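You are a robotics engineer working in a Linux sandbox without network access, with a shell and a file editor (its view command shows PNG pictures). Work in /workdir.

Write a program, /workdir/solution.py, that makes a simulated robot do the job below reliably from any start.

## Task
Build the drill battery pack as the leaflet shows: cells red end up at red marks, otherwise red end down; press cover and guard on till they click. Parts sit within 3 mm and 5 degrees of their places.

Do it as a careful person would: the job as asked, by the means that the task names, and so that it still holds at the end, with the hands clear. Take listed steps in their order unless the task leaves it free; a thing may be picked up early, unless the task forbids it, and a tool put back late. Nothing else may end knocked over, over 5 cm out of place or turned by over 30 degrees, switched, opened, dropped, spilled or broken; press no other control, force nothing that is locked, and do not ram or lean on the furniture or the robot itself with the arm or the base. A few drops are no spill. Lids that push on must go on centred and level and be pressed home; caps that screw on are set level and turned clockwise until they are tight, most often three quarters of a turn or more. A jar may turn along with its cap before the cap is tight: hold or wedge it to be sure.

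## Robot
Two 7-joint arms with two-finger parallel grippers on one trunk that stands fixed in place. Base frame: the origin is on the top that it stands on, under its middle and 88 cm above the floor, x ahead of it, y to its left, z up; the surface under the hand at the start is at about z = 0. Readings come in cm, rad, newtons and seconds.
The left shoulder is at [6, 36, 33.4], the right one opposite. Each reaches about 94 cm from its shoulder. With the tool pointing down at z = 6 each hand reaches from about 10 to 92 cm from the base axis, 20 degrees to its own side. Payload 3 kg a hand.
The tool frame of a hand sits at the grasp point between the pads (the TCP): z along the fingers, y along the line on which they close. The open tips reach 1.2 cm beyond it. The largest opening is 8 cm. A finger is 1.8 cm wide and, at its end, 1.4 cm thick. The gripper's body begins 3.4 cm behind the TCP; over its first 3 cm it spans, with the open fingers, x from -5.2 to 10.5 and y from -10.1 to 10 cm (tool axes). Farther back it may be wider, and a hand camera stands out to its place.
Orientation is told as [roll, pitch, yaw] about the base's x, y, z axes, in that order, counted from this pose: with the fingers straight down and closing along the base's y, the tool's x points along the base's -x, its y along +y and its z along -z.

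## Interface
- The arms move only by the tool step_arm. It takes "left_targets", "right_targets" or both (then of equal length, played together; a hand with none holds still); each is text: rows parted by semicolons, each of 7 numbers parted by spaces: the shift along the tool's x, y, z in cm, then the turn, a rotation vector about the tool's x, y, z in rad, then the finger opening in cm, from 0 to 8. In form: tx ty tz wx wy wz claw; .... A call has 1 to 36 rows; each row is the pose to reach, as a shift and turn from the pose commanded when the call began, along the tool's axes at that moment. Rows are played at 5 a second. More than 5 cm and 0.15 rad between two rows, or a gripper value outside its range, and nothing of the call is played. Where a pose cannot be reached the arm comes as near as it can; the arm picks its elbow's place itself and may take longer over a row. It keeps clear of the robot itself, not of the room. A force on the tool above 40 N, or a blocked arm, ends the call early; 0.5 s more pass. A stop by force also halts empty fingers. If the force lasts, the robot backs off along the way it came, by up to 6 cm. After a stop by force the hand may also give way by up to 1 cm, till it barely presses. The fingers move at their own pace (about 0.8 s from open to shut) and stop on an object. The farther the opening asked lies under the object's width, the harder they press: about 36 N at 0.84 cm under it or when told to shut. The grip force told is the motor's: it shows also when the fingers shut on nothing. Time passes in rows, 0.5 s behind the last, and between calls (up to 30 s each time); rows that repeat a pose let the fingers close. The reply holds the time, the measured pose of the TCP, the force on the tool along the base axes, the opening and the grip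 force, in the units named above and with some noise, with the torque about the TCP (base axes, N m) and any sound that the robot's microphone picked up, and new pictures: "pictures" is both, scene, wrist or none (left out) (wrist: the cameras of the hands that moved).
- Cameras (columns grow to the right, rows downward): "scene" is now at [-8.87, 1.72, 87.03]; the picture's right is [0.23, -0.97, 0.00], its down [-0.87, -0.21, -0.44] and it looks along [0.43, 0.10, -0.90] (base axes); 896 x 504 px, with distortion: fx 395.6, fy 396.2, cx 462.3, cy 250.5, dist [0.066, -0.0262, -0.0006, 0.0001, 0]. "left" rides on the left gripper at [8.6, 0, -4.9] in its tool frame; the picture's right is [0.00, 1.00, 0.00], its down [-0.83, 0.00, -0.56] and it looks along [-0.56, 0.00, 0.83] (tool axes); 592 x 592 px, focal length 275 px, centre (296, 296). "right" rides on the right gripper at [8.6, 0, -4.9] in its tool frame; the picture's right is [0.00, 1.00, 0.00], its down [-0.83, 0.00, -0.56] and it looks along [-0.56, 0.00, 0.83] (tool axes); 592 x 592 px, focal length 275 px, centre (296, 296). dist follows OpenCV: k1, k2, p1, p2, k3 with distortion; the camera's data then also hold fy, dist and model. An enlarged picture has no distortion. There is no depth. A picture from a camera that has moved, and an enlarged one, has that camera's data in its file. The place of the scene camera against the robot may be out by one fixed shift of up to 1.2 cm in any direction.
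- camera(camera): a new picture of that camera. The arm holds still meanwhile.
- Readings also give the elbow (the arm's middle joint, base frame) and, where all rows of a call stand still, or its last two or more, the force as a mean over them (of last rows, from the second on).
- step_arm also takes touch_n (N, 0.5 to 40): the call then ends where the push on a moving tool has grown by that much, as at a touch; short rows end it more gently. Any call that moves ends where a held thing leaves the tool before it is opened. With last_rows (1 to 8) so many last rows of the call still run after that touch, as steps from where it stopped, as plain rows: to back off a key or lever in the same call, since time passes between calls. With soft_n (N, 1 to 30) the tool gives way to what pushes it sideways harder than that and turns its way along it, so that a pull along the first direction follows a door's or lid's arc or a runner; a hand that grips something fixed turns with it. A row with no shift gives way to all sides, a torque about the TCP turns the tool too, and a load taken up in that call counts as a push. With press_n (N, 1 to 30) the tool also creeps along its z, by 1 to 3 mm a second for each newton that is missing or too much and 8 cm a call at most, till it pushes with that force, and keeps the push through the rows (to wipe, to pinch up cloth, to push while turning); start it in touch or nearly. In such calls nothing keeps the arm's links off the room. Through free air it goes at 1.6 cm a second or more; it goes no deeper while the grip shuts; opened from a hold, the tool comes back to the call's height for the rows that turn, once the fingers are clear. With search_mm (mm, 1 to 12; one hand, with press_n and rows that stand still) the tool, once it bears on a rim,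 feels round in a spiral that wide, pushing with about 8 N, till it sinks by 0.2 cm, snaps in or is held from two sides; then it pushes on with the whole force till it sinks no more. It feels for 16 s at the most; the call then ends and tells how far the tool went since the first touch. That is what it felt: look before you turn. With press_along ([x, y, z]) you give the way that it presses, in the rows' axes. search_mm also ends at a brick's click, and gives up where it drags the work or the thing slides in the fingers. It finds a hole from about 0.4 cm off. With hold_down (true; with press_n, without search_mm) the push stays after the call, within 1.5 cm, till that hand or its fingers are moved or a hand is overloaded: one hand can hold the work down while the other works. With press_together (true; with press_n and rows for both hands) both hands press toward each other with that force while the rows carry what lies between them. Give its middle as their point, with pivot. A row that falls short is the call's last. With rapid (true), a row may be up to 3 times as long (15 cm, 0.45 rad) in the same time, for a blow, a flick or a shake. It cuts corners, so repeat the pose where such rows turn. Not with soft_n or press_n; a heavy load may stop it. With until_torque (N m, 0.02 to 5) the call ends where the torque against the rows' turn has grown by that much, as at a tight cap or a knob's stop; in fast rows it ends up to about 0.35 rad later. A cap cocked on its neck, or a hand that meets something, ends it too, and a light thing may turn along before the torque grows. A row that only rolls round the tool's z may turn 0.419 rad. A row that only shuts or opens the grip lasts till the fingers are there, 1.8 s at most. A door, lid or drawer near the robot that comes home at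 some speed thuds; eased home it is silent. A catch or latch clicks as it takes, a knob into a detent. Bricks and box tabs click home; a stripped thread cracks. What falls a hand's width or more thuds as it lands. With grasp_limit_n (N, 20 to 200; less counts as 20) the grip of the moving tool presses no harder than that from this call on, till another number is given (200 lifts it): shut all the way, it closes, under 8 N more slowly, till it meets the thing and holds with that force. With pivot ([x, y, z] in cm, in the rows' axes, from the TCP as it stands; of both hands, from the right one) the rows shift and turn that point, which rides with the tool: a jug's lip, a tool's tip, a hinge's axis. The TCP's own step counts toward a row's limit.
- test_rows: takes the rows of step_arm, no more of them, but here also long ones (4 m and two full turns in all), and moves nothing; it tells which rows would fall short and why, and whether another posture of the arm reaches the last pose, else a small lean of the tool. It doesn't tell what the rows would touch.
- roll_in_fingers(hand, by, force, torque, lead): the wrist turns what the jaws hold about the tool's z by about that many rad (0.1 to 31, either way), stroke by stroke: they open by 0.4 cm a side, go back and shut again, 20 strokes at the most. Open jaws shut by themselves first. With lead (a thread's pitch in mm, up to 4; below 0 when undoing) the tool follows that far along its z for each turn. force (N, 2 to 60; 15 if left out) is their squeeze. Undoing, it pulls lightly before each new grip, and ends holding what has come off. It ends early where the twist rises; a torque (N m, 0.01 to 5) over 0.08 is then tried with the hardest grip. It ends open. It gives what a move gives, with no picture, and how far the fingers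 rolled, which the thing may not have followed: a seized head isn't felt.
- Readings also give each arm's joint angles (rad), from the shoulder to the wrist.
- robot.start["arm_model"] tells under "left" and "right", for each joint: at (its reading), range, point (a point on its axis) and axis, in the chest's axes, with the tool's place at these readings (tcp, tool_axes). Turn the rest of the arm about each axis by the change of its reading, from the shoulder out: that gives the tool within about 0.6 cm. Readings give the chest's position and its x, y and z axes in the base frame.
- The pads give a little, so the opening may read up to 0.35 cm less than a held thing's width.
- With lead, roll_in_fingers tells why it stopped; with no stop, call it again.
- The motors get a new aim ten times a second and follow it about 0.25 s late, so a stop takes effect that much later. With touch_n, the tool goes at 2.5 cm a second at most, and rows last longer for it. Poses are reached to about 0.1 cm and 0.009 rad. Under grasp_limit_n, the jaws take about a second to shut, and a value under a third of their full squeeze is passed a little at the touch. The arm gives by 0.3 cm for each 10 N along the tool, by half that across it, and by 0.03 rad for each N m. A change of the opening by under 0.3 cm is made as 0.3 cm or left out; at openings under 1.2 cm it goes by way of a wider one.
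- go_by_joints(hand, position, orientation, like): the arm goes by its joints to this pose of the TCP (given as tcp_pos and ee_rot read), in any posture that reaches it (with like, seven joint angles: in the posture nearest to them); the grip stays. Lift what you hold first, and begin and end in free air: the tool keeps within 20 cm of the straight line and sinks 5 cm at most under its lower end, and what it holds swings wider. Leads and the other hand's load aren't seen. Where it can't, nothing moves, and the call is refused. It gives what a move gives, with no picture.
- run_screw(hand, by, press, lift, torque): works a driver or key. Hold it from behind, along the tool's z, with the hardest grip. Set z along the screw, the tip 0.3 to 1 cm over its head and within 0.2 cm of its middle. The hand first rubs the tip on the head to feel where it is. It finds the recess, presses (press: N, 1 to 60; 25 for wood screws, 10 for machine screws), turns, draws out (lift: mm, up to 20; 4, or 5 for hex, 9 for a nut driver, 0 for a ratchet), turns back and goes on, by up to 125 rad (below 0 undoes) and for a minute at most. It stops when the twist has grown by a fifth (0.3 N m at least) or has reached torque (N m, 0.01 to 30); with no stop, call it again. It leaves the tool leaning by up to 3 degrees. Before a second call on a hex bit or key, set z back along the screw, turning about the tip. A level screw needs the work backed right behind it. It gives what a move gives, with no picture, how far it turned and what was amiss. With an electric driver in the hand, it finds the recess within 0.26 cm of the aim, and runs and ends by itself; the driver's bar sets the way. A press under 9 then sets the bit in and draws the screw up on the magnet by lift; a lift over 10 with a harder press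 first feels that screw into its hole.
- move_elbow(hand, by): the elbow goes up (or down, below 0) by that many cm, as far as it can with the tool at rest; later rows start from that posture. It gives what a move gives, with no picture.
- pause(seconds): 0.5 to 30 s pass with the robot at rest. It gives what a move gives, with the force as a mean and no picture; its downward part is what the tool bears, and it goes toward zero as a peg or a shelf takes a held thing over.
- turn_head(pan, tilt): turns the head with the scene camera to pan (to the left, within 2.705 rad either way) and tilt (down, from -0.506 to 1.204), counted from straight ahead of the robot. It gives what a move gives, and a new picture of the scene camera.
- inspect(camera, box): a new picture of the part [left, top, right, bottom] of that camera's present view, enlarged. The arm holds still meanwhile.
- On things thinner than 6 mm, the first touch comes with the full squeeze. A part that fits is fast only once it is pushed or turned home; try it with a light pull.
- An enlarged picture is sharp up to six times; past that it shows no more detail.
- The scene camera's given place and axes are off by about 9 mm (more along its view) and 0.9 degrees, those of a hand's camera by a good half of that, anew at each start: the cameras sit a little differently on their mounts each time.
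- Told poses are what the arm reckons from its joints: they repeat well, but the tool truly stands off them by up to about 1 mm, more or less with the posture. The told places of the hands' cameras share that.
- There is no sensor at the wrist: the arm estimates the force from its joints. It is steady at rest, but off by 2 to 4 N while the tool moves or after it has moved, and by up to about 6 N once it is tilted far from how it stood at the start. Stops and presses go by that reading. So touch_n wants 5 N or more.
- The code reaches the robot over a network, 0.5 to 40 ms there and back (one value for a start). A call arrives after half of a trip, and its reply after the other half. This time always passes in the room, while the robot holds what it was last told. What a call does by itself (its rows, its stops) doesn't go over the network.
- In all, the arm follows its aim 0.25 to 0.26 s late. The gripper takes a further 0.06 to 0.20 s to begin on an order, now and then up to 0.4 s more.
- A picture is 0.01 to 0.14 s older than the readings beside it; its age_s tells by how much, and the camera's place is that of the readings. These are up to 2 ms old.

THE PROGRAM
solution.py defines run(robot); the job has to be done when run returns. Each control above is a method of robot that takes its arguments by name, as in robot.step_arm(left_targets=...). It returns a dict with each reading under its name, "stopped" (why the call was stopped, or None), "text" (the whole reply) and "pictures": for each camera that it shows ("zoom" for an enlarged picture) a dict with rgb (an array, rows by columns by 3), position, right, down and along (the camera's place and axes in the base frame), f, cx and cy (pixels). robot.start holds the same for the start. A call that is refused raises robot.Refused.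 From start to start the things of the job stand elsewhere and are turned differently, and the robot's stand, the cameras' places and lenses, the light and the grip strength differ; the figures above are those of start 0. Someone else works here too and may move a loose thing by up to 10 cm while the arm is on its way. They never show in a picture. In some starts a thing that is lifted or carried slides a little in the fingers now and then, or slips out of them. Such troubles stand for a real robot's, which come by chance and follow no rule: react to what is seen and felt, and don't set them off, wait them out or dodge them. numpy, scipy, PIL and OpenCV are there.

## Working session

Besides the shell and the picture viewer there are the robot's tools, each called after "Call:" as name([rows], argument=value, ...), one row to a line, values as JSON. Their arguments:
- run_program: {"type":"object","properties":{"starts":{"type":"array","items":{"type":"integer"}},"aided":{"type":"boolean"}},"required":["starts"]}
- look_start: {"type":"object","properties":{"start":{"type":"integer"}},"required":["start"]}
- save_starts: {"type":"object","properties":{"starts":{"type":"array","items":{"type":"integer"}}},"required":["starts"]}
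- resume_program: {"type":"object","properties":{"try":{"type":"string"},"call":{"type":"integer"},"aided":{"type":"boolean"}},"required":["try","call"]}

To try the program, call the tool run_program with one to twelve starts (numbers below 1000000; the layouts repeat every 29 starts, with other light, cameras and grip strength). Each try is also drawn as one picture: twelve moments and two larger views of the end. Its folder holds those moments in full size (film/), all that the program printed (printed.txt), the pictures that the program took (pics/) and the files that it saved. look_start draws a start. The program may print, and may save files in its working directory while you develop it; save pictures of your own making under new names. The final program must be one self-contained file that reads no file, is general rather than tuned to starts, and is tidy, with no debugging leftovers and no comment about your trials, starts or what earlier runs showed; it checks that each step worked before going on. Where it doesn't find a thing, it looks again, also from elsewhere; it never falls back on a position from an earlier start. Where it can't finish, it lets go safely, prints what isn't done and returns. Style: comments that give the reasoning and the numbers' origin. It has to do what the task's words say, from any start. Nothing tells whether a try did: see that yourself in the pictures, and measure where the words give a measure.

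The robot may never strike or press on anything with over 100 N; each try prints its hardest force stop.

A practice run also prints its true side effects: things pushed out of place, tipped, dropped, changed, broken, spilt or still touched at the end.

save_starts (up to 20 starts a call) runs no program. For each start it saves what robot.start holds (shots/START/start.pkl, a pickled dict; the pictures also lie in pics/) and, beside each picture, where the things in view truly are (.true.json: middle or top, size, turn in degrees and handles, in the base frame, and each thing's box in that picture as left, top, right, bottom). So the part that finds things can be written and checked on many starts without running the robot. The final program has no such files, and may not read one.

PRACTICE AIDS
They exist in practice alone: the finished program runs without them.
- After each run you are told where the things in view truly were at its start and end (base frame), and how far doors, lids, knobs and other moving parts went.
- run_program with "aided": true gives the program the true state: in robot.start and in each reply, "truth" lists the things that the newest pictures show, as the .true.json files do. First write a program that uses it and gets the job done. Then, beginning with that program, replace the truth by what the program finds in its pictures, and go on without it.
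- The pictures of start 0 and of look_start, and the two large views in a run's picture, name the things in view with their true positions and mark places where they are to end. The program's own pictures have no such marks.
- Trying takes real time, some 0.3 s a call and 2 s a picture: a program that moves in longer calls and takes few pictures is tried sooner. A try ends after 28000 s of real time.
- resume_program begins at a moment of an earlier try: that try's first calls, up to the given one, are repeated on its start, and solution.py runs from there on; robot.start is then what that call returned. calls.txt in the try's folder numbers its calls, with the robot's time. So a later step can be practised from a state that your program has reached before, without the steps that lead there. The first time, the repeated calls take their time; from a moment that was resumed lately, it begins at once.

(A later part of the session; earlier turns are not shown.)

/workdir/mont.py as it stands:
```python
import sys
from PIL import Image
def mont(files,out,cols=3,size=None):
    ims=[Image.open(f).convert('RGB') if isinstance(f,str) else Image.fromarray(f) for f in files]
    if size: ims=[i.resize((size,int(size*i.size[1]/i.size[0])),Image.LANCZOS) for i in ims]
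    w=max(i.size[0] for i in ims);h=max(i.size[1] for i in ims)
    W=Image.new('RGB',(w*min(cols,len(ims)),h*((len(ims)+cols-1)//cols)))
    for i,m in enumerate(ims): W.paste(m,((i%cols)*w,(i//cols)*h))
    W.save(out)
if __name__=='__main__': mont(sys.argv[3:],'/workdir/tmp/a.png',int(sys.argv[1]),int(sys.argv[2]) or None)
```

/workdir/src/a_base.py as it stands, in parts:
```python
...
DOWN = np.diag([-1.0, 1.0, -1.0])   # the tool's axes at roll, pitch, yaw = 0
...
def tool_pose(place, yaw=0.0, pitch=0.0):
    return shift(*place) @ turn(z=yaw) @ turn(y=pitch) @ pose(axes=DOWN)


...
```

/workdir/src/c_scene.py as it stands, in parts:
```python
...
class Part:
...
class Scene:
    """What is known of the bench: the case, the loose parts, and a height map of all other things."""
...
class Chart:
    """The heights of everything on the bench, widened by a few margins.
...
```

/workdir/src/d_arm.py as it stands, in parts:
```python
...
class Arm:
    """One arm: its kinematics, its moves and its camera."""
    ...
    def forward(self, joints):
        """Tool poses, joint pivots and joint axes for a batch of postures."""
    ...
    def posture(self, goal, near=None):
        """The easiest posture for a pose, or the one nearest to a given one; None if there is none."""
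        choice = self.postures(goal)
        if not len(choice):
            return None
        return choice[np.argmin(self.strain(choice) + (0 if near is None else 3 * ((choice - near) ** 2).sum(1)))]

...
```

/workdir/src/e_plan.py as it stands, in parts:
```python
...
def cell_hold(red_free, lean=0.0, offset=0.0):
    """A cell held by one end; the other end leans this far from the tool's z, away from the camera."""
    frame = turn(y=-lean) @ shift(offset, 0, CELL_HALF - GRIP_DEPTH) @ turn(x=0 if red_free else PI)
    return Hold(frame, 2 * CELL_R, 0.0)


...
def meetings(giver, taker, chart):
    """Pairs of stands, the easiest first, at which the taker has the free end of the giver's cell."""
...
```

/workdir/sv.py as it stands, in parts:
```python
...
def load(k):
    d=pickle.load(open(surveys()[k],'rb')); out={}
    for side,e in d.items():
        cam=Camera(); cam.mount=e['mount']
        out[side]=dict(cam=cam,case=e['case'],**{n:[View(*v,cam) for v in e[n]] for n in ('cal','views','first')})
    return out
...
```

Call:
run_program(starts=[17])

```text
start 17: the program ran to its end; ended at 404 s after 266 calls; force stops 0; side effects: none; picture: runs/016_start17/film.png
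truly, at the start (base frame, cm): pack cell middle [28.2, 46.5, 3.1], turned 10.0 degrees; pack cell middle [32.3, 39.6, 3.1], turned 90.0 degrees; pack cell middle [28.3, 34.0, 3.1], turned 33.0 degrees; pack cell middle [29.0, 29.5, 3.1], turned 169.0 degrees; pack cell middle [32.3, 24.0, 3.1], turned 90.0 degrees; pack cell middle [41.8, 43.5, 3.1], turned -122.0 degrees; pack cell middle [44.5, 38.9, 2.2], turned 143.0 degrees; pack cell middle [38.5, 34.4, 3.1], turned 90.0 degrees; pack cell middle [38.5, 29.2, 3.1], turned 90.0 degrees; pack cell middle [35.7, 16.5, 3.1], turned -68.0 degrees; link plate middle [22.7, -7.6, 3.2], turned 167.0 degrees; pack cover middle [37.4, -9.2, 4.5], turned -90.0 degrees; contact guard middle [36.6, 5.9, 1.7], turned 156.0 degrees; tire inflator air chuck middle [54.0, 2.0, 14.3], turned -90.0 degrees; tire inflator plug middle [69.7, 15.0, 20.0], turned -90.0 degrees; tire inflator middle [53.8, 10.0, 8.2], turned -90.0 degrees
truly, at the end (base frame, cm): pack cell middle [28.3, -0.9, 3.1], turned -50.0 degrees; pack cell middle [25.7, 15.6, 3.5], turned -45.0 degrees; pack cell middle [25.7, 18.3, 3.5], turned 39.0 degrees; pack cell middle [29.9, 10.4, 3.5], turned 154.0 degrees; pack cell middle [29.9, 18.4, 3.5], turned 77.0 degrees; pack cell middle [25.7, 10.3, 3.5], turned -77.0 degrees; pack cell middle [25.7, 13.0, 3.5], turned 96.0 degrees; pack cell middle [29.9, 7.8, 3.5], turned 61.0 degrees; pack cell middle [29.9, 13.1, 3.5], turned 105.0 degrees; pack cell middle [29.9, 15.7, 3.5], turned -8.0 degrees; link plate middle [22.7, -7.6, 3.2], turned 167.0 degrees; pack cover middle [37.4, -9.2, 4.5], turned -90.0 degrees; contact guard middle [36.6, 5.9, 1.7], turned 156.0 degrees; battery case middle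 [27.8, 13.0, 3.8], turned -90.0 degrees; battery job board middle [31.8, 13.0, 0.8], turned -90.0 degrees; tire inflator start button middle [47.9, 10.0, 4.8], slid to -0.0 (shut 0.0, open 0.4)
truly, parts that move: tire inflator start button slides from 0 (shut) to 4 (open) mm: -0 at the start, -0 to -0 on the way, -0 at the end; tire inflator pressure dial turns from 0 (shut) to 120 (open) degrees: 0 at the start, 0 to 0 on the way, 0 at the end; hydraulic press ram slides from 0 (shut) to 70 (open) mm: 0 at the start, 0 to 0 on the way, 0 at the end; bench vise moving jaw slides from -40 (shut) to 59 (open) mm: 0 at the start, 0 to 0 on the way, 0 at the end
   down cell [ 0.019  0.044 -0.051 -0.002 -0.004 -0.004] [-0.1 -0.8  4.9] None
   down cell [ 0.02  -0.046 -0.076 -0.     0.002  0.001] [-0.2  1.   1.8] stopped in row 14 (right hand): the force on the tool changed by as much as was asked; the commanded pose now lies on the row's line, as far along as the tool got
   down cell [ 0.008 -0.032 -0.073 -0.004  0.002 -0.002] [-0.6  0.6  0.8] stopped in row 14 (right hand): the force on the tool changed by as much as was asked; the commanded pose now lies on the row's line, as far along as the tool got
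   down cell [ 0.017 -0.032 -0.078 -0.    -0.002  0.002] [-1.2 -0.1  1.1] stopped in row 14 (right hand): the force on the tool changed by as much as was asked; the commanded pose now lies on the row's line, as far along as the tool got
   down cell [-0.001 -0.026 -0.067  0.002  0.001 -0.001] [ 0.  -1.3  1.8] stopped in row 14 (right hand): the force on the tool changed by as much as was asked; the commanded pose now lies on the row's line, as far along as the tool got
(-2, -1) the cell slipped out of the right hand
   down cell [ 0.067 -0.02  -0.057  0.001 -0.002  0.002] [2.4 1.1 1.2] stopped in row 14 (right hand): the force on the tool changed by as much as was asked; the commanded pose now lies on the row's line, as far along as the tool got
   down cell [ 0.049 -0.003 -0.044 -0.001  0.002  0.004] [-0.1  2.6  3.9] None
   down cell [ 0.026 -0.046 -0.061 -0.001  0.     0.   ] [-1.1  0.6  5.2] stopped in row 14 (left hand): the force on the tool changed by as much as was asked; the commanded pose now lies on the row's line, as far along as the tool got
   down cell [ 0.056  0.003 -0.1    0.003  0.001  0.001] [-0.1  1.5  1.7] stopped in row 14 (right hand): the force on the tool changed by as much as was asked; the commanded pose now lies on the row's line, as far along as the tool got
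(2, -1) the left hand did not get above the cell
(2, -1) the left hand did not get above the cell
(2, -1) the left hand has no room to set the cell down
   down cell [-0.392 -0.047 -1.825 -0.001  0.003  0.004] [0.2 0.3 0.6] stopped in row 11 (right hand): the force on the tool changed by as much as was asked; the commanded pose now lies on the row's line, as far along as the tool got
(2, -1) the cell does not go in
```

```bash
cd /workdir; head -75 runs/016_start17/log.txt | cut -c1-260
```

```text
  #1 2.0 step r [37.98  2.85 28.44] o8.00 F [0.8, 0.2, -1.2] q [ 0.7 -0.1  0.2  2.3  0.   0.9  0.9]  
  #2 3.8 go_b r [ 33.99 -16.16  38.03] o8.00 F [1.9, 0.8, 0.1] q [ 0.6 -0.7 -0.   2.6 -0.   1.2  0.6]  
  #3 6.8 go_b r [ 27.94 -55.8   47.95] o8.00 F [1.2, 2.7, -0.8] q [-0.7 -0.8  0.   2.4  0.   1.6 -0.7]  
  #4 8.7 go_b l [37.97 19.01 28.03] o8.00 F [-0.7, 0.9, 1.3] q [ 0.4 -0.3 -0.   2.5  0.2  1.3  0.3]  
  #5 camera
  #6 11.5 go_b l [36.67  7.37 16.95] o8.00 F [0.0, 0.6, 1.0] q [0.6 0.1 0.1 2.4 0.3 1.1 0.4]  
  #7 inspect
  #8 14.2 go_b l [33.81  6.41 20.02] o8.00 F [-0.1, 0.8, 1.5] q [ 0.7 -0.2  0.1  2.7  0.   0.7 -0.8]  
  #9 inspect
  #10 17.5 go_b l [34.84  9.96 20.03] o8.00 F [-0.1, -0.1, 0.2] q [ 0.8 -0.3 -0.   2.7 -0.   0.7 -2.4]  
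  #11 inspect
 cal left [27.822 12.952  3.299] -1.5713349780712138 [ 0.56   0.176 -0.368  0.002 -0.    -0.007]
  #12 19.7 go_b l [40.79 36.92 33.97] o8.00 F [-0.5, 1.6, 0.7] q [ 0.  -0.7 -0.1  2.7 -0.   1.  -3.1]  
  #13 camera
  #14 21.5 go_b l [37.76 47.   38.06] o8.00 F [0.0, 0.3, 0.8] q [-0.3 -0.8 -0.   2.7 -0.2  1.1 -2.4]  
  #15 camera
  #16 25.3 go_b l [35.82 40.94 36.01] o8.00 F [0.3, -0.2, 0.1] q [-0.1 -0.5  0.   2.5 -0.   1.6 -0.1]  
  #17 camera
  #18 26.5 go_b l [28.87 39.96 45.95] o8.00 F [-0.3, 0.9, -0.2] q [-0.1 -0.7 -0.   2.4 -0.1  2.  -0.1]  
  #19 camera
  #20 28.3 go_b l [27.95 55.86 47.95] o8.00 F [0.2, 1.2, 0.2] q [-0.7 -0.8  0.   2.4  0.   1.6 -0.7]  
  #21 31.4 go_b r [ 34.02 -16.17  38.03] o8.00 F [0.0, -1.2, 0.6] q [ 0.6 -0.7 -0.   2.6 -0.   1.2  0.6]  
  #22 33.1 go_b r [36.01  2.02 29.96] o8.00 F [-0.9, 0.7, 0.1] q [ 0.6 -0.   0.2  2.2  0.2  1.2  0.7]  
  #23 camera
  #24 35.9 go_b r [33.39  6.35 15.96] o8.00 F [0.2, 2.9, 1.3] q [0.7 0.3 0.1 2.1 0.4 1.2 0.6]  
  #25 inspect
  #26 38.4 go_b r [31.6  13.82 16.03] o8.00 F [1.1, 1.0, 0.9] q [ 1.1  0.3 -0.   2.2  0.   0.7 -0.5]  
  #27 inspect
  #28 41.4 go_b r [26.95 13.04 15.95] o8.00 F [-0.6, 1.0, 0.0] q [ 1.   0.2  0.1  2.3 -0.   0.6 -1.9]  
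  #29 inspect
 cal right [27.769 13.031  3.301] -1.5681110018004867 [-0.524  0.132 -0.259 -0.007  0.005 -0.002]
  #30 43.9 go_b r [40.8  26.07 29.96] o8.00 F [-1.7, 0.1, -2.4] q [ 1.   0.5  0.   1.4 -0.1  1.1 -2. ]  
  #31 camera
  #32 45.7 go_b r [39.29  7.99 30.03] o8.00 F [-0.4, 2.2, 0.1] q [ 0.7  0.   0.2  2.1 -0.   1.  -2.2]  
  #33 camera
  #34 47.4 go_b r [ 37.78 -10.99  30.03] o8.00 F [-0.2, 1.2, -0.1] q [ 0.6 -0.4  0.1  2.6  0.   1.  -2.5]  
  #35 camera
  #36 52.3 go_b r [27.75 -8.98 37.96] o8.00 F [0.3, 1.1, -1.0] q [ 0.7 -0.4  0.   2.4  0.3  1.6  0.7]  
  #37 camera
  #38 54.3 go_b r [25.72 21.12 37.95] o8.00 F [0.6, 0.0, 0.8] q [1.1 0.3 0.  1.6 0.4 1.5 1. ]  
  #39 camera
 found True [('co', 37.4, -9.2, 1.0), ('pl', 22.7, -7.6, 1.0), ('gu', 36.6, 5.9, 1.0), ('ce', 28.2, 46.5, 1.0), ('ce', 44.4, 38.9, 1.0), ('ce', 41.8, 43.5, 1.0), ('ce', 28.3, 34.0, 1.0), ('ce', 29.0, 29.5, 1.0), ('ce', 35.7, 16.5, 1.0), ('ce', 32.2, 24.0, -1.0
STEP (-2, 1) after call 39 cpu 15
 route cell [32.223 23.977  3.05 ] [-0.  0. -1.] r c0.1 tilt0.00 yaw14 -> r c0.1 tilt0.00 yaw0
  #40 64.2 go_b r [32.21 23.98 15.99] o8.00 F [-0.2, 0.8, -0.2] q [ 1.2  0.5  0.   1.8 -0.   0.8  0.9]  
  #41 65.3 step r [32.22 24.03 10.69] o3.65 F [0.5, 0.0, 0.4] q [ 1.2  0.6  0.   1.8 -0.   0.7  0.9]  
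  #42 camera
  refit 0.86 [0.072 0.078 0.009] [0.    0.001 0.001]
  #44 68.7 step r [32.33 24.09  4.71] o3.65 F [-0.1, 1.0, 1.2] q [ 1.1  0.7  0.   1.8 -0.   0.6  0.9] {'touch_n': 8} 
  #45 70.0 step r [32.34 24.08  4.71] o2.15 F [0.0, 0.7, 1.4] q [ 1.1  0.7  0.   1.8 -0.   0.6  0.9]  
  #46 71.2 step r [32.29 24.05 15.96] o2.15 F [-1.8, 0.2, -3.0] q [ 1.1  0.5  0.   1.8 -0.   0.8  0.9]  
  #47 72.3 go_b r [29.82 18.3  16.03] o2.15 F [-1.1, 2.8, -1.1] q [ 1.2  0.4 -0.   2.1  0.   0.7  1.1]  
  #48 inspect
  held 0.95 [ 0.145  0.001 -0.04 ] [-0.006 -0.011 -0.   ]
  #49 73.5 step r [30.   18.32 11.07] o2.15 F [0.1, 2.6, 1.5] q [ 1.2  0.5 -0.   2.1  0.   0.6  1.1]  
  #50 76.9 step r [29.97 18.37  5.11] o2.15 F [-0.1, -0.8, 4.9] q [ 1.2  0.6 -0.   2.   0.   0.5  1.1] {'touch_n': 8} 
  #51 78.4 step r [29.96 18.37  5.11] o2.73 F [0.8, 0.8, 0.5] q [ 1.2  0.6 -0.   2.   0.   0.5  1.1]  
  #52 80.1 step r [30.04 18.35 15.8 ] o2.73 F [1.6, 2.0, -1.6] q [1.2 0.4 0.  2.  0.  0.7 1.1]  
STEP (-1, 1) after call 52 cpu 16
 route cell [35.667 16.511  3.055] [0. 0. 1.] r c0.1 tilt0.00 yaw31 -> r c0.2 tilt0.00 yaw90
  #53 81.7 go_b r [35.66 16.51 16.03] o2.73 F [-0.2, 0.1, -0.2] q [ 1.   0.4  0.   2.  -0.   0.7  0.5]  
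  #54 82.8 step r [35.68 16.54 10.7 ] o3.65 F [0.3, -0.2, 0.0] q [ 1.   0.5  0.   2.  -0.   0.6  0.5]  
  #55 camera
  refit 0.86 [-0.013  0.039  0.012] [ 0.     0.    -0.002]
  #57 86.2 step r [35.69 16.53  4.75] o3.65 F [-0.5, 0.8, -0.1] q [ 1.   0.6  0.   2.  -0.   0.5  0.5] {'touch_n': 8} 
  #58 87.5 step r [35.69 16.53  4.75] o2.15 F [-0.6, 1.0, 0.1] q [ 1.   0.6  0.   2.  -0.   0.5  0.5]  
  #59 88.7 step r [35.66 16.48 15.93] o2.15 F [0.8, -0.1, -0.5] q [ 1.   0.4  0.   2.  -0.   0.7  0.5]  
  #60 90.7 go_b r [29.82 15.66 16.03] o2.15 F [-0.6, 0.8, 0.4] q [ 1.1  0.3  0.   2.2 -0.   0.7 -0.4]  
  #61 inspect
  held 1.00 [ 0.064 -0.003 -0.037] [-0.003 -0.005 -0.   ]
  #62 91.9 step r [29.85 15.77 11.06] o2.15 F [-1.2, -0.8, -0.3] q [ 1.1  0.4  0.   2.1 -0.   0.6 -0.4]  
  #63 95.5 step r [29.87 15.73  5.14] o2.15 F [-0.2, 1.0, 1.8] q [ 1.1  0.5  0.   2.1 -0.   0.5 -0.4] {'touch_n': 8} stopped in row 14 (right hand): the force on the tool changed by as much as was asked; the commanded pose now lies on the row's line, as far al
  #64 96.6 step r [29.87 15.73  5.13] o2.73 F [0.0, 1.5, 1.3] q [ 1.1  0.5  0.   2.1 -0.   0.5 -0.4]  
  #65 98.3 step r [29.81 15.74 15.92] o2.73 F [-0.7, 1.3, 0.5] q [ 1.1  0.3  0.   2.1 -0.   0.7 -0.4]  
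STEP (0, 1) after call 65 cpu 16
```

View /workdir/runs/016_start17/film.png

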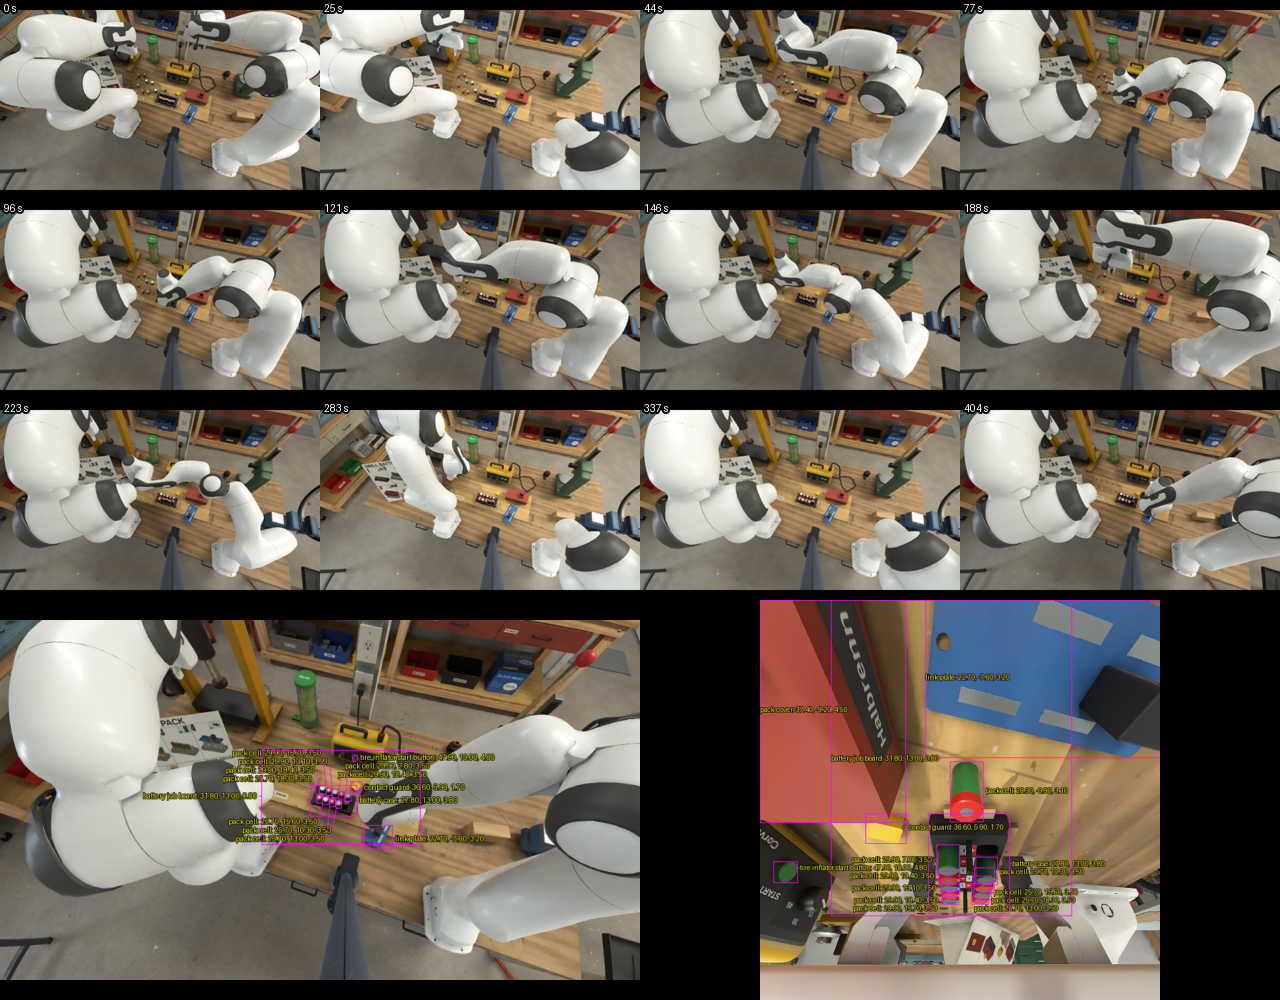

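```bash
cd /workdir && grep -n "STEP\|route\|TROUBLE\|found\|held\|refit" runs/016_start17/log.txt | cut -c1-220 | sed -n 8,200p; awk '/STEP \(-2, -1\)/{c++} c==1' runs/016_start17/log.txt | head -20 | cut -c1-400
```

```text
64:  refit 0.86 [-0.013  0.039  0.012] [ 0.     0.    -0.002]
70:  held 1.00 [ 0.064 -0.003 -0.037] [-0.003 -0.005 -0.   ]
75:STEP (0, 1) after call 65 cpu 16
76: route cell [38.438 29.227  3.05 ] [ 0.  0. -1.] r c0.1 tilt0.00 yaw76 -> r c0.1 tilt0.00 yaw90
80:  refit 0.94 [0.043 0.042 0.004] [0.001 0.    0.005]
86:  held 1.00 [ 0.134 -0.008 -0.074] [-0.002 -0.005 -0.   ]
91:STEP (1, 1) after call 78 cpu 17
92: route cell [28.97  29.51   3.046] [0. 0. 1.] r c0.1 tilt0.00 yaw105 -> r c0.1 tilt0.00 yaw90
93:  #79 go_by_joints REFUSED it found no way there; nothing moved
95:  #81 go_by_joints REFUSED it found no way there; nothing moved
100:  refit 0.93 [0.026 0.014 0.007] [-0.    -0.001 -0.005]
106:  held 0.97 [ 0.062 -0.011 -0.079] [ 0.002 -0.005  0.   ]
111:STEP (2, 1) after call 95 cpu 18
112: route cell [38.396 34.468  3.05 ] [ 0. -0. -1.] r c0.3 tilt0.00 yaw119 -> r c0.6 tilt0.00 yaw90
116:  refit 0.87 [ 0.073 -0.03   0.003] [ 0.001 -0.001  0.006]
122:  held 0.99 [ 0.11  -0.01  -0.097] [ 0.    -0.008 -0.   ]
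127:STEP (-2, -1) after call 108 cpu 18
128: route cell [28.255 33.989  3.047] [0. 0. 1.] r c0.1 tilt0.00 yaw94 -> r c0.2 tilt0.00 yaw-180
129:  #109 go_by_joints REFUSED it found no way there; nothing moved
131:  #111 go_by_joints REFUSED it found no way there; nothing moved
136:  refit 0.92 [0.011 0.036 0.005] [-0.    -0.001  0.007]
139:  #119 173.9 step r [28.27 34.   18.96] o0.00 F [2.1, 0.7, -0.8] q [ 0.5  1.2  1.3  1.3 -1.1  1.4  0.1]  stopped in row 4 (right hand): the held thing left the tool; the commanded pose is now the measured one
140: TROUBLE the cell slipped out of the right hand
151: found True [('co', 37.4, -9.2, 1.0), ('pl', 22.7, -7.6, 1.0), ('gu', 36.6, 5.9, 1.0), ('ce', 41.7, 43.5, 1.0), ('ce', 28.1, 46.5, 1.0), ('ce', 44.4, 38.9, 1.0), ('ce', 28.7, 34.0, 1.0), ('ce', 32.1, 39.7, -1.0)]
152:STEP (-2, -1) after call 129 cpu 22
153: route cell [28.663 33.967  3.049] [ 0. -0.  1.] r c0.1 tilt0.00 yaw-2 -> r c0.1 tilt0.00 yaw0
154:  #130 go_by_joints REFUSED it found no way there; nothing moved
155:  #131 go_by_joints REFUSED it found no way there; nothing moved
159:  refit 0.90 [0.064 0.03  0.008] [0.    0.    0.015]
163:  #139 go_by_joints REFUSED it found no way there; nothing moved
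166:  held 1.00 [ 0.061 -0.009 -0.069] [ 0.003 -0.    -0.   ]
171:STEP (-1, -1) after call 145 cpu 23
172: route cell [32.12  39.653  3.05 ] [-0.  0. -1.] r c0.1 tilt0.20 yaw46 -> r c1.0 tilt0.20 yaw-90
173:  #146 go_by_joints REFUSED it found no way there; nothing moved
175:  #148 go_by_joints REFUSED it found no way there; nothing moved
180:  refit 0.85 [0.151 0.011 0.009] [ 0.002 -0.001  0.004]
186:  held 0.98 [ 0.097 -0.012 -0.086] [ 0.007  0.006 -0.001]
191:STEP (0, -1) after call 162 cpu 24
192: route cell [44.378 38.927  2.142] [0. 0. 1.] l c0.1 tilt0.00 yaw-44 -> l c2.3 tilt0.00 yaw90
198:  refit 0.79 [ 0.172 -0.029  0.008] [-0.    -0.001  0.006]
204:  held 0.88 [ 0.115  0.007 -0.059] [ 0.006 -0.009  0.   ]
209:STEP (1, -1) after call 177 cpu 25
210: route cell [41.702 43.52   3.044] [0. 0. 1.] l c0.3 tilt0.00 yaw-106 -> r c0.8 tilt0.00 yaw-90
215:  refit 0.82 [0.166 0.007 0.01 ] [-0.    -0.    -0.009]
219:  #186 go_by_joints REFUSED it found no way there; nothing moved
221:  #188 go_by_joints REFUSED it found no way there; nothing moved
223:  #190 go_by_joints REFUSED it found no way there; nothing moved
225:  #192 go_by_joints REFUSED it found no way there; nothing moved
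227:  #194 go_by_joints REFUSED it found no way there; nothing moved
228:  #195 go_by_joints REFUSED it found no way there; nothing moved
229:  #196 go_by_joints REFUSED it found no way there; nothing moved
231:  #198 go_by_joints REFUSED it found no way there; nothing moved
232: TROUBLE the left hand has no clear way
233:  #199 go_by_joints REFUSED it found no way there; nothing moved
234:  #200 go_by_joints REFUSED it found no way there; nothing moved
235:  #201 go_by_joints REFUSED it found no way there; nothing moved
236:  #202 go_by_joints REFUSED it found no way there; nothing moved
238:  #204 go_by_joints REFUSED it found no way there; nothing moved
239:  #205 go_by_joints REFUSED it found no way there; nothing moved
240:  #206 go_by_joints REFUSED it found no way there; nothing moved
242:  #208 go_by_joints REFUSED it found no way there; nothing moved
243: TROUBLE the left hand has no clear way
249:  held 0.97 [0.141 0.077 0.058] [-0.004  0.011 -0.   ]
257:  held 0.99 [-0.07  -0.007  0.237] [-0.002 -0.015  0.   ]
262:STEP (2, -1) after call 224 cpu 28
263: route cell [28.055 46.493  3.036] [ 0. -0.  1.] l c3.2 tilt0.20 yaw45 -> l c1.1 tilt0.20 yaw90
268: TROUBLE the left hand did not get above the cell
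269:STEP (2, -1) after call 228 cpu 28
270: route cell [28.055 46.493  3.036] [ 0. -0.  1.] l c6.2 tilt0.20 yaw45 -> l c1.0 tilt0.20 yaw90
274: TROUBLE the left hand did not get above the cell
275:STEP (2, -1) after call 231 cpu 28
276: route cell [28.055 46.493  3.036] [ 0. -0.  1.] l c3.9 tilt0.65 yaw-45 -> l c2.7 tilt0.65 yaw-90
281:  refit 0.71 [0.203 0.077 0.006] [ 0.001  0.    -0.007]
284: TROUBLE the left hand has no room to set the cell down
288:  held 0.87 [ 0.1    0.098 -0.13 ] [-0.034 -0.025 -0.026]
293:STEP (2, -1) after call 245 cpu 30
294: route cell [40.281 11.037  3.172] [-0. -0.  1.] r c0.9 tilt0.20 yaw15 -> r c1.0 tilt0.20 yaw90
301:  refit 0.96 [-0.116  0.234  0.003] [ 0.001 -0.001 -0.002]
307:  held 1.00 [ 0.062 -0.002  0.091] [-0.005  0.005  0.001]
310: TROUBLE the cell does not go in
314:  held 0.98 [-0.009  0.006  0.004] [ 0.001 -0.001 -0.   ]
STEP (-2, -1) after call 108 cpu 18
 route cell [28.255 33.989  3.047] [0. 0. 1.] r c0.1 tilt0.00 yaw94 -> r c0.2 tilt0.00 yaw-180
  #109 go_by_joints REFUSED it found no way there; nothing moved
  #110 160.6 step r [29.83  7.82 22.05] o2.73 F [1.2, 0.5, -1.8] q [ 0.9  0.   0.1  2.4 -0.   0.8 -0.5]  
  #111 go_by_joints REFUSED it found no way there; nothing moved
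  #112 161.6 step r [29.93  7.8  30.01] o2.73 F [-0.1, 0.9, -0.1] q [ 0.9 -0.1  0.1  2.3  0.   1.  -0.5]  
  #113 164.0 go_b r [28.24 34.02 29.96] o2.73 F [0.3, -2.2, -0.8] q [ 1.2  0.6  0.1  1.2 -0.   1.3 -0.4]  
  #114 167.8 step r [28.28 33.97 10.67] o3.65 F [0.1, 2.2, 0.6] q [ 0.6  1.3  1.2  1.3 -1.2  1.3  0.1]  
  #115 camera
  refit 0.92 [0.011 0.036 0.005] [-0.    -0.001  0.007]
  #117 171.2 step r [28.26 34.02  4.69] o3.65 F [1.2, -1.1, 2.0] q [ 0.6  1.3  1.1  1.3 -1.2  1.2  0.1] {'touch_n': 8} 
  #118 172.5 step r [28.27 34.02  4.71] o2.15 F [1.9, -0.8, 2.4] q [ 0.6  1.3  1.1  1.3 -1.2  1.2  0.1]  
  #119 173.9 step r [28.27 34.   18.96] o0.00 F [2.1, 0.7, -0.8] q [ 0.5  1.2  1.3  1.3 -1.1  1.4  0.1]  stopped in row 4 (right hand): the held thing left the tool; the commanded pose is now the measured one
 TROUBLE the cell slipped out of the right hand
  #120 177.5 go_b r [40.8  26.03 30.03] o0.00 F [0.6, 0.6, -0.6] q [ 1.   0.5  0.   1.4 -0.1  1.1 -2. ]  
  #121 camera
  #122 179.4 go_b r [39.29  7.97 30.01] o0.00 F [1.5, 3.2, -0.2] q [ 0.7  0.   0.2  2.1 -0.   1.  -2.2]  
  #123 camera
  #124 180.9 go_b r [ 37.77 -10.99  29.98] o0.00 F [1.0, -0.7, 0.0] q [ 0.6 -0.4  0.   2.6  0.   1.  -2.5]  
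  #125 camera
```

```bash
cd /workdir && awk '/STEP \(2, -1\)/{c++} c>=1' runs/016_start17/log.txt | cut -c1-330
```

```text
STEP (2, -1) after call 224 cpu 28
 route cell [28.055 46.493  3.036] [ 0. -0.  1.] l c3.2 tilt0.20 yaw45 -> l c1.1 tilt0.20 yaw90
  #225 334.4 go_b r [ 34.   -16.21  37.99] o2.73 F [1.3, 1.8, 0.6] q [ 0.6 -0.7 -0.   2.6 -0.   1.2  0.6]  
  #226 337.4 go_b r [ 27.95 -55.79  48.03] o2.73 F [1.4, 0.7, -0.5] q [-0.7 -0.8  0.   2.4  0.   1.6 -0.7]  
  #227 340.7 go_b l [28.06 46.48 30.01] o3.65 F [-0.4, 1.1, 1.1] q [ 0.5 -1.6 -0.7  3.  -0.9  1.6  1.1]  
  #228 341.4 step l [28.18 46.51 27.74] o3.65 F [0.3, 0.8, 0.6] q [ 0.6 -1.7 -0.9  3.  -1.1  1.7  1.2]  left hand out of reach, approached as far as the arm can: row 1 (row 1: joint 2, 4 at its end (1 is at the shoulder); short by 0.5 cm and 0.0 rad)
 TROUBLE the left hand did not get above the cell
STEP (2, -1) after call 228 cpu 28
 route cell [28.055 46.493  3.036] [ 0. -0.  1.] l c6.2 tilt0.20 yaw45 -> l c1.0 tilt0.20 yaw90
  #229 342.5 step l [28.16 46.51 30.06] o3.65 F [0.2, 1.0, 0.7] q [ 0.6 -1.7 -0.8  3.  -1.   1.7  1.2]  
  #230 343.4 go_b l [28.1  46.45 30.04] o3.65 F [0.1, -0.1, 1.8] q [ 0.5 -1.6 -0.7  3.  -0.9  1.6  1.2]  
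  #231 344.1 step l [28.11 46.5  27.77] o3.65 F [-0.9, 1.0, 0.3] q [ 0.6 -1.7 -0.9  3.  -1.1  1.7  1.2]  left hand out of reach, approached as far as the arm can: row 1 (row 1: joint 2, 4 at its end (1 is at the shoulder); short by 0.5 cm and 0.0 rad)
 TROUBLE the left hand did not get above the cell
STEP (2, -1) after call 231 cpu 28
 route cell [28.055 46.493  3.036] [ 0. -0.  1.] l c3.9 tilt0.65 yaw-45 -> l c2.7 tilt0.65 yaw-90
  #232 345.9 step l [28.16 46.47 40.04] o3.65 F [0.0, 0.0, 0.0] q [ 0.6 -1.5 -0.5  2.8 -0.7  1.7  1.1]  
  #233 349.3 go_b l [28.03 46.49 39.95] o3.65 F [-0.4, 0.1, 1.2] q [-0.2 -0.8  0.1  2.6 -0.4  1.7 -0.9]  
  #234 352.0 step l [28.   46.46 10.68] o3.65 F [-1.3, 0.4, 1.2] q [-0.3 -0.1  0.1  2.9 -0.7  0.9 -0.4]  
  #235 camera
  refit 0.71 [0.203 0.077 0.006] [ 0.001  0.    -0.007]
  #237 355.4 step l [28.25 46.53  4.73] o3.65 F [1.1, -0.1, 1.6] q [-0.3  0.1  0.1  2.9 -0.9  0.7 -0.2] {'touch_n': 8} 
  #238 356.7 step l [28.25 46.53  4.67] o2.15 F [-0.9, 0.2, 0.6] q [-0.3  0.2  0.1  2.9 -0.9  0.7 -0.2]  
 TROUBLE the left hand has no room to set the cell down
  #239 359.2 step l [28.21 46.53 39.98] o2.15 F [-0.3, 0.1, 0.2] q [-0.2 -0.8  0.1  2.6 -0.4  1.7 -0.9]  
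  #240 362.1 go_b l [40.27 11.03 39.98] o2.15 F [0.8, 0.4, 0.4] q [ 1.1 -0.7 -0.3  2.6 -0.9  0.9 -1.8]  
  #241 inspect
  held 0.87 [ 0.1    0.098 -0.13 ] [-0.034 -0.025 -0.026]
  #242 365.1 step l [40.17 11.05  7.5 ] o2.15 F [0.1, 0.2, 1.0] q [ 1.   0.2 -0.3  2.6 -2.   0.4 -0.5]  
  #243 367.4 step l [40.24 11.07  4.66] o2.15 F [-0.2, 1.6, 1.2] q [ 0.9  0.3 -0.2  2.6 -2.1  0.4 -0.4] {'touch_n': 8} stopped in row 8 (left hand): the force on the tool changed by as much as was asked; the commanded pose now lies on the row's line, as far along as the tool got
  #244 368.5 step l [40.24 11.07  4.65] o3.65 F [-0.2, 1.3, 0.6] q [ 0.9  0.3 -0.2  2.6 -2.1  0.4 -0.4]  
  #245 369.6 step l [40.17 11.07  9.7 ] o3.65 F [-0.6, 1.0, 1.3] q [ 0.9  0.1 -0.3  2.6 -2.   0.4 -0.6]  
STEP (2, -1) after call 245 cpu 30
 route cell [40.281 11.037  3.172] [-0. -0.  1.] r c0.9 tilt0.20 yaw15 -> r c1.0 tilt0.20 yaw90
  #246 372.2 step l [40.23 11.15 40.02] o3.65 F [-0.2, 0.4, 0.5] q [ 1.1 -0.7 -0.3  2.6 -0.9  0.9 -1.8]  
  #247 375.8 go_b l [28.   55.84 48.01] o3.65 F [-0.2, -0.6, -0.2] q [-0.7 -0.8  0.   2.4  0.   1.6 -0.7]  
  #248 378.9 go_b r [ 34.01 -16.17  38.  ] o2.73 F [1.5, 1.8, 0.2] q [ 0.6 -0.7 -0.   2.6 -0.   1.2  0.6]  
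  #249 381.3 go_b r [40.26 11.1  16.02] o2.73 F [0.8, 0.8, -0.1] q [ 1.   0.3 -0.   2.2 -0.3  0.5  0.9]  
  #250 382.4 step r [40.27 11.03 10.84] o3.65 F [0.5, 0.3, 2.2] q [ 1.   0.4 -0.   2.2 -0.3  0.4  1. ]  
  #251 camera
  refit 0.96 [-0.116  0.234  0.003] [ 0.001 -0.001 -0.002]
  #253 385.8 step r [40.16 11.26  4.84] o3.65 F [2.0, -1.2, 1.5] q [ 1.   0.6 -0.1  2.2 -0.3  0.3  1. ] {'touch_n': 8} 
  #254 387.1 step r [40.16 11.27  4.85] o2.15 F [2.3, -0.9, 1.9] q [ 1.   0.6 -0.1  2.2 -0.3  0.3  1. ]  
  #255 388.3 step r [40.13 11.25 16.01] o2.15 F [-0.6, 0.6, -2.6] q [ 1.   0.3 -0.   2.2 -0.3  0.5  0.9]  
  #256 391.1 go_b r [25.7   7.81 16.03] o2.15 F [1.0, -0.8, -1.9] q [ 1.1  0.1  0.1  2.6  0.2  0.3 -0.6]  
  #257 inspect
  held 1.00 [ 0.062 -0.002  0.091] [-0.005  0.005  0.001]
  #258 392.3 step r [25.72  7.8  11.25] o2.15 F [0.8, 1.5, -1.2] q [ 1.1  0.2  0.   2.6  0.3  0.2 -0.7]  
  #259 395.1 step r [25.74  7.79  7.07] o2.15 F [0.2, 0.3, 0.6] q [ 1.1  0.3  0.1  2.5  0.4  0.1 -0.8] {'touch_n': 8} stopped in row 11 (right hand): the force on the tool changed by as much as was asked; the commanded pose now lies on the row's line, as far along as the tool got
 TROUBLE the cell does not go in
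  #260 396.2 step r [25.64  7.71 16.  ] o2.15 F [-0.1, 0.5, -2.2] q [ 1.1  0.1  0.   2.6  0.2  0.3 -0.6]  
  #261 397.6 go_b r [28.3  -0.95 16.03] o2.15 F [1.3, 1.3, -1.6] q [ 0.8 -0.1  0.3  2.8  0.4  0.3 -0.9]  
  #262 inspect
  held 0.98 [-0.009  0.006  0.004] [ 0.001 -0.001 -0.   ]
  #263 399.0 step r [28.24 -0.96  7.82] o2.15 F [-0.5, -0.1, -0.5] q [ 0.7  0.2  0.4  2.7  0.6  0.  -1.1]  
  #264 401.4 step r [28.31 -0.93  4.84] o2.15 F [-2.1, 0.2, 1.4] q [ 0.7  0.3  0.4  2.7  0.6 -0.1 -1.2] {'touch_n': 8} stopped in row 8 (right hand): the force on the tool changed by as much as was asked; the commanded pose now lies on the row's line, as far along as the tool got
  #265 402.5 step r [28.3  -0.94  4.84] o3.65 F [-1.7, 0.7, 0.2] q [ 0.7  0.3  0.4  2.7  0.6 -0.1 -1.2]  
  #266 403.6 step r [28.26 -0.92  9.85] o3.65 F [0.3, -1.6, -1.6] q [ 0.8  0.1  0.3  2.7  0.6  0.1 -1.1]  
END cpu 31
```

```bash
cd /workdir && cat sv.py | head -40; cat t_plan.py; ls runs/016_start17
```

```text
import pickle,glob,sys,time,os
exec(''.join(open(f).read() for f in sorted(glob.glob('/workdir/src/[a-e]_*.py'))))
from mont import mont
np.set_printoptions(precision=3,suppress=True,linewidth=200)
NOM=pose(CAMERA_PLACE,CAMERA_AXES)
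def surveys():
    out={}
    for f in sorted(glob.glob('/workdir/runs/*/survey.pkl')):
        if int(f.split('/')[-2][:3])>=13: out[int(f.split('start')[-1].split('/')[0])]=f
    return out
def load(k):
    d=pickle.load(open(surveys()[k],'rb')); out={}
    for side,e in d.items():
        cam=Camera(); cam.mount=e['mount']
        out[side]=dict(cam=cam,case=e['case'],**{n:[View(*v,cam) for v in e[n]] for n in ('cal','views','first')})
    return out
def draw(v,kind,frame,k=2,col=(0,255,255),im=None):
    if im is None: im=cv2.resize(v.raw,None,fx=k,fy=k,interpolation=cv2.INTER_CUBIC)
    for p,_,_ in outline_of(kind,apply(inverse(frame),v.frame[:3,3]),v.focal):
        for u in (v.project(apply(frame,p))+.5)*k:
            if abs(u).max()<1e4: cv2.circle(im,(int(u[0]),int(u[1])),1,col,-1)
    return im

def saved(run,name,mount=None):
    pic,tool,op,m=pickle.load(open(f'/workdir/runs/{run}/{name}.pkl','rb'))
    cam=Camera(); cam.mount=m if mount is None else mount
    return View(pic,tool,op,cam)
from t_scene import *
class Rb: pass
def arms_for(k):
    r=Rb(); r.start=pickle.load(open(f'shots/{k%29}/start.pkl','rb')); return Arm(r,'right'),Arm(r,'left')
def desc(s):
    z=s.tool[:3,2]; return '%s c%.1f tilt%.2f yaw%.0f'%(s.arm.side[0].upper(),s.cost,np.arccos(-z[2]),np.degrees(np.arctan2(-s.tool[1,0],-s.tool[0,0])))
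def plan_all(k,sc):
    arms=arms_for(k); case=sc.case; t0=time.time(); txt=[]
    steps=[('cell',spun(case@shift(c*PITCH,r*ROW,.15)@turn(x=0 if (c%2==0)==(r<0) else PI),4)) for r in (1,-1) for c in range(-2,3)]
    b=at_height(case,0); steps+=[('plate',[shift(z=5.6)@b]),('cover',[shift(z=2.2)@b]),('guard',spun(shift(z=9.4)@b@shift(TOWER_X),2))]
    for kind,goals in steps:
        for attempt in range(3):
            parts=[p for p in sc.parts if p.kind==kind]; t1=time.time()
            r=best_route(arms,sc,parts,goals,[]) if kind!='guard' or parts[0].frame[2,2]>.995 else None; tag=''
            if r is None:
                r=best_route(arms,sc,parts,free_spots(sc,parts[0]),[]); tag='SPOT '
            if r is None: txt.append('   %s NO ROUTE %s'%(kind,[p.frame[:3,3].round(1) for p in parts])); break
            part,pick,place=r; extra=''
            if pick.arm is not place.arm:
                pick.arm.hold=pick.hold; t2=time.time(); m=meetings(pick.arm,place.arm,Chart(sc)); extra=' meet %d %.1f %.1fs'%(len(m),m[0][0].cost+m[0][1].cost if m else -1,time.time()-t2)
            if tag or extra or pick.cost+place.cost+pick.hold.cost>1.5: txt.append('   %s%s (%.0f,%.0f%s) %s -> %s%s [%.1fs]'%(tag,kind,*part.frame[:2,3],'' if part.upright else ' lying',desc(pick),desc(place),extra,time.time()-t1))
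            part.frame=place.tool@place.hold.frame; place.arm.aim=place.tool
            if not tag: sc.parts.remove(part); sc.packed.append(part); break
    print(k,'%.1fs'%(time.time()-t0)); print('\n'.join(txt))
if __name__=='__main__':
    for k in map(int,sys.argv[1:]):
        f=f'tmp/scene{k}.pkl'
        if not os.path.exists(f):
            sc,_=build(k,False); pickle.dump((sc.case,[(p.kind,p.frame) for p in sc.parts],sc.others),open(f,'wb'))
        c,ps,o=pickle.load(open(f,'rb')); sc=Scene(c); sc.others=o; sc.parts=[Part(*p) for p in ps]
        plan_all(k,sc)
calls.txt
film
film.png
log.txt
pics
printed.txt
solution.py
state039.pkl
views039.pkl
views129.pkl
```

```bash
cd /workdir && cat > t_meet.py <<'E'
from sv import *
class Rb: pass
def arms_for(k):
    r=Rb(); r.start=pickle.load(open(f'shots/{k%29}/start.pkl','rb')); return Arm(r,'right'),Arm(r,'left')
def scene_of(f):
    st=pickle.load(open(f,'rb')); sc=Scene(st['arms'][0]['case']); sc.others=st['others']; sc.parts=[Part(*p) for p in st['parts']]; sc.packed=[Part(*p) for p in st['done'].values()]; return sc
if __name__=='__main__':
  R,L=arms_for(17); sc=scene_of('runs/016_start17/state039.pkl')
  print(L.low,L.high,R.low,R.high)
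  L.hold=cell_hold(False); L.aim=tool_pose((41.8,43.5,4.7),np.radians(-106))
  hub=tool_pose((34,16.2,38)); q0=L.posture(hub)
  for g,t in meetings(L,R,Chart(sc))[:8]:
    path=np.linspace(q0,g.joints,20); T=L.forward(path)[0]
    print('%.1f %.1f'%(g.cost,t.cost),g.joints.round(1),t.joints.round(1),'x',g.tool[:3,0].round(1),'z',g.tool[:3,2].round(1),'minz %.1f'%T[:,2,3].min(),Rotation.from_matrix(g.tool[:3,:3]@DOWN).as_euler('xyz').round(2))
E
python t_meet.py
```

```text
[-2.862 -1.728 -2.862  0.105 -2.862 -0.576 -3.648] [2.862 1.728 2.862 3.037 2.862 3.124 2.077] [-2.862 -1.728 -2.862  0.105 -2.862 -0.576 -3.648] [2.862 1.728 2.862 3.037 2.862 3.124 2.077]
0.8 0.4 [ 0.3  0.3  0.1  2.6  2.1  2.1 -1.3] [ 1.  -0.3 -0.3  2.7  1.4  0.6 -0.4] x [-1.   0.1  0.1] z [ 0.  -0.8  0.6] minz 29.1 [-2.17  0.08 -0.06]
1.0 0.4 [0.1 0.3 0.2 2.6 2.  2.  1.8] [ 1.  -0.3 -0.3  2.7  1.4  0.6 -0.4] x [ 1.  -0.1 -0.1] z [-0.  -0.8  0.6] minz 28.7 [ 2.17 -0.08  3.08]
0.8 0.6 [ 0.6 -0.1 -0.2  2.7  2.   1.3 -1. ] [ 0.6 -0.1 -0.2  2.7  2.   1.3 -1. ] x [-1.  -0.   0.1] z [ 0. -1. -0.] minz 30.0 [-1.57  0.1   0.  ]
2.0 0.2 [-0.   0.3  0.6  2.8  2.6  2.   1.6] [ 0.3 -0.1  0.2  2.4  1.1  1.2 -0.5] x [ 0.9  0.4 -0.1] z [ 0.4 -0.7  0.6] minz 28.3 [ 2.17 -0.08 -2.7 ]
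2.0 0.3 [-0.   0.3  0.6  2.8  2.6  2.  -0. ] [ 0.9 -0.1 -0.3  2.4  1.1  1.1  1.1] x [-0.2  0.5  0.8] z [ 0.4 -0.7  0.6] minz 28.5 [ 3.    0.96 -1.25]
2.1 0.2 [ 0.   0.3  0.5  2.8  2.6  2.  -1.6] [ 0.3 -0.1  0.2  2.4  1.1  1.2 -0.5] x [-0.9 -0.4  0.1] z [ 0.4 -0.7  0.6] minz 28.7 [-2.17  0.08  0.44]
2.1 0.3 [-0.1  0.3  0.6  2.8  2.5  2.  -3.2] [ 0.9 -0.1 -0.3  2.4  1.1  1.1  1.1] x [ 0.2 -0.5 -0.8] z [ 0.4 -0.7  0.6] minz 28.1 [-3.   -0.96  1.89]
3.9 0.6 [-1.   1.4  1.2  2.5 -1.8 -0.3 -1.4] [ 0.6 -0.1 -0.2  2.7  2.   1.3 -1. ] x [ 1.   0.  -0.1] z [-0. -1. -0.] minz 1.7 [ 1.57 -0.1   3.14]
```

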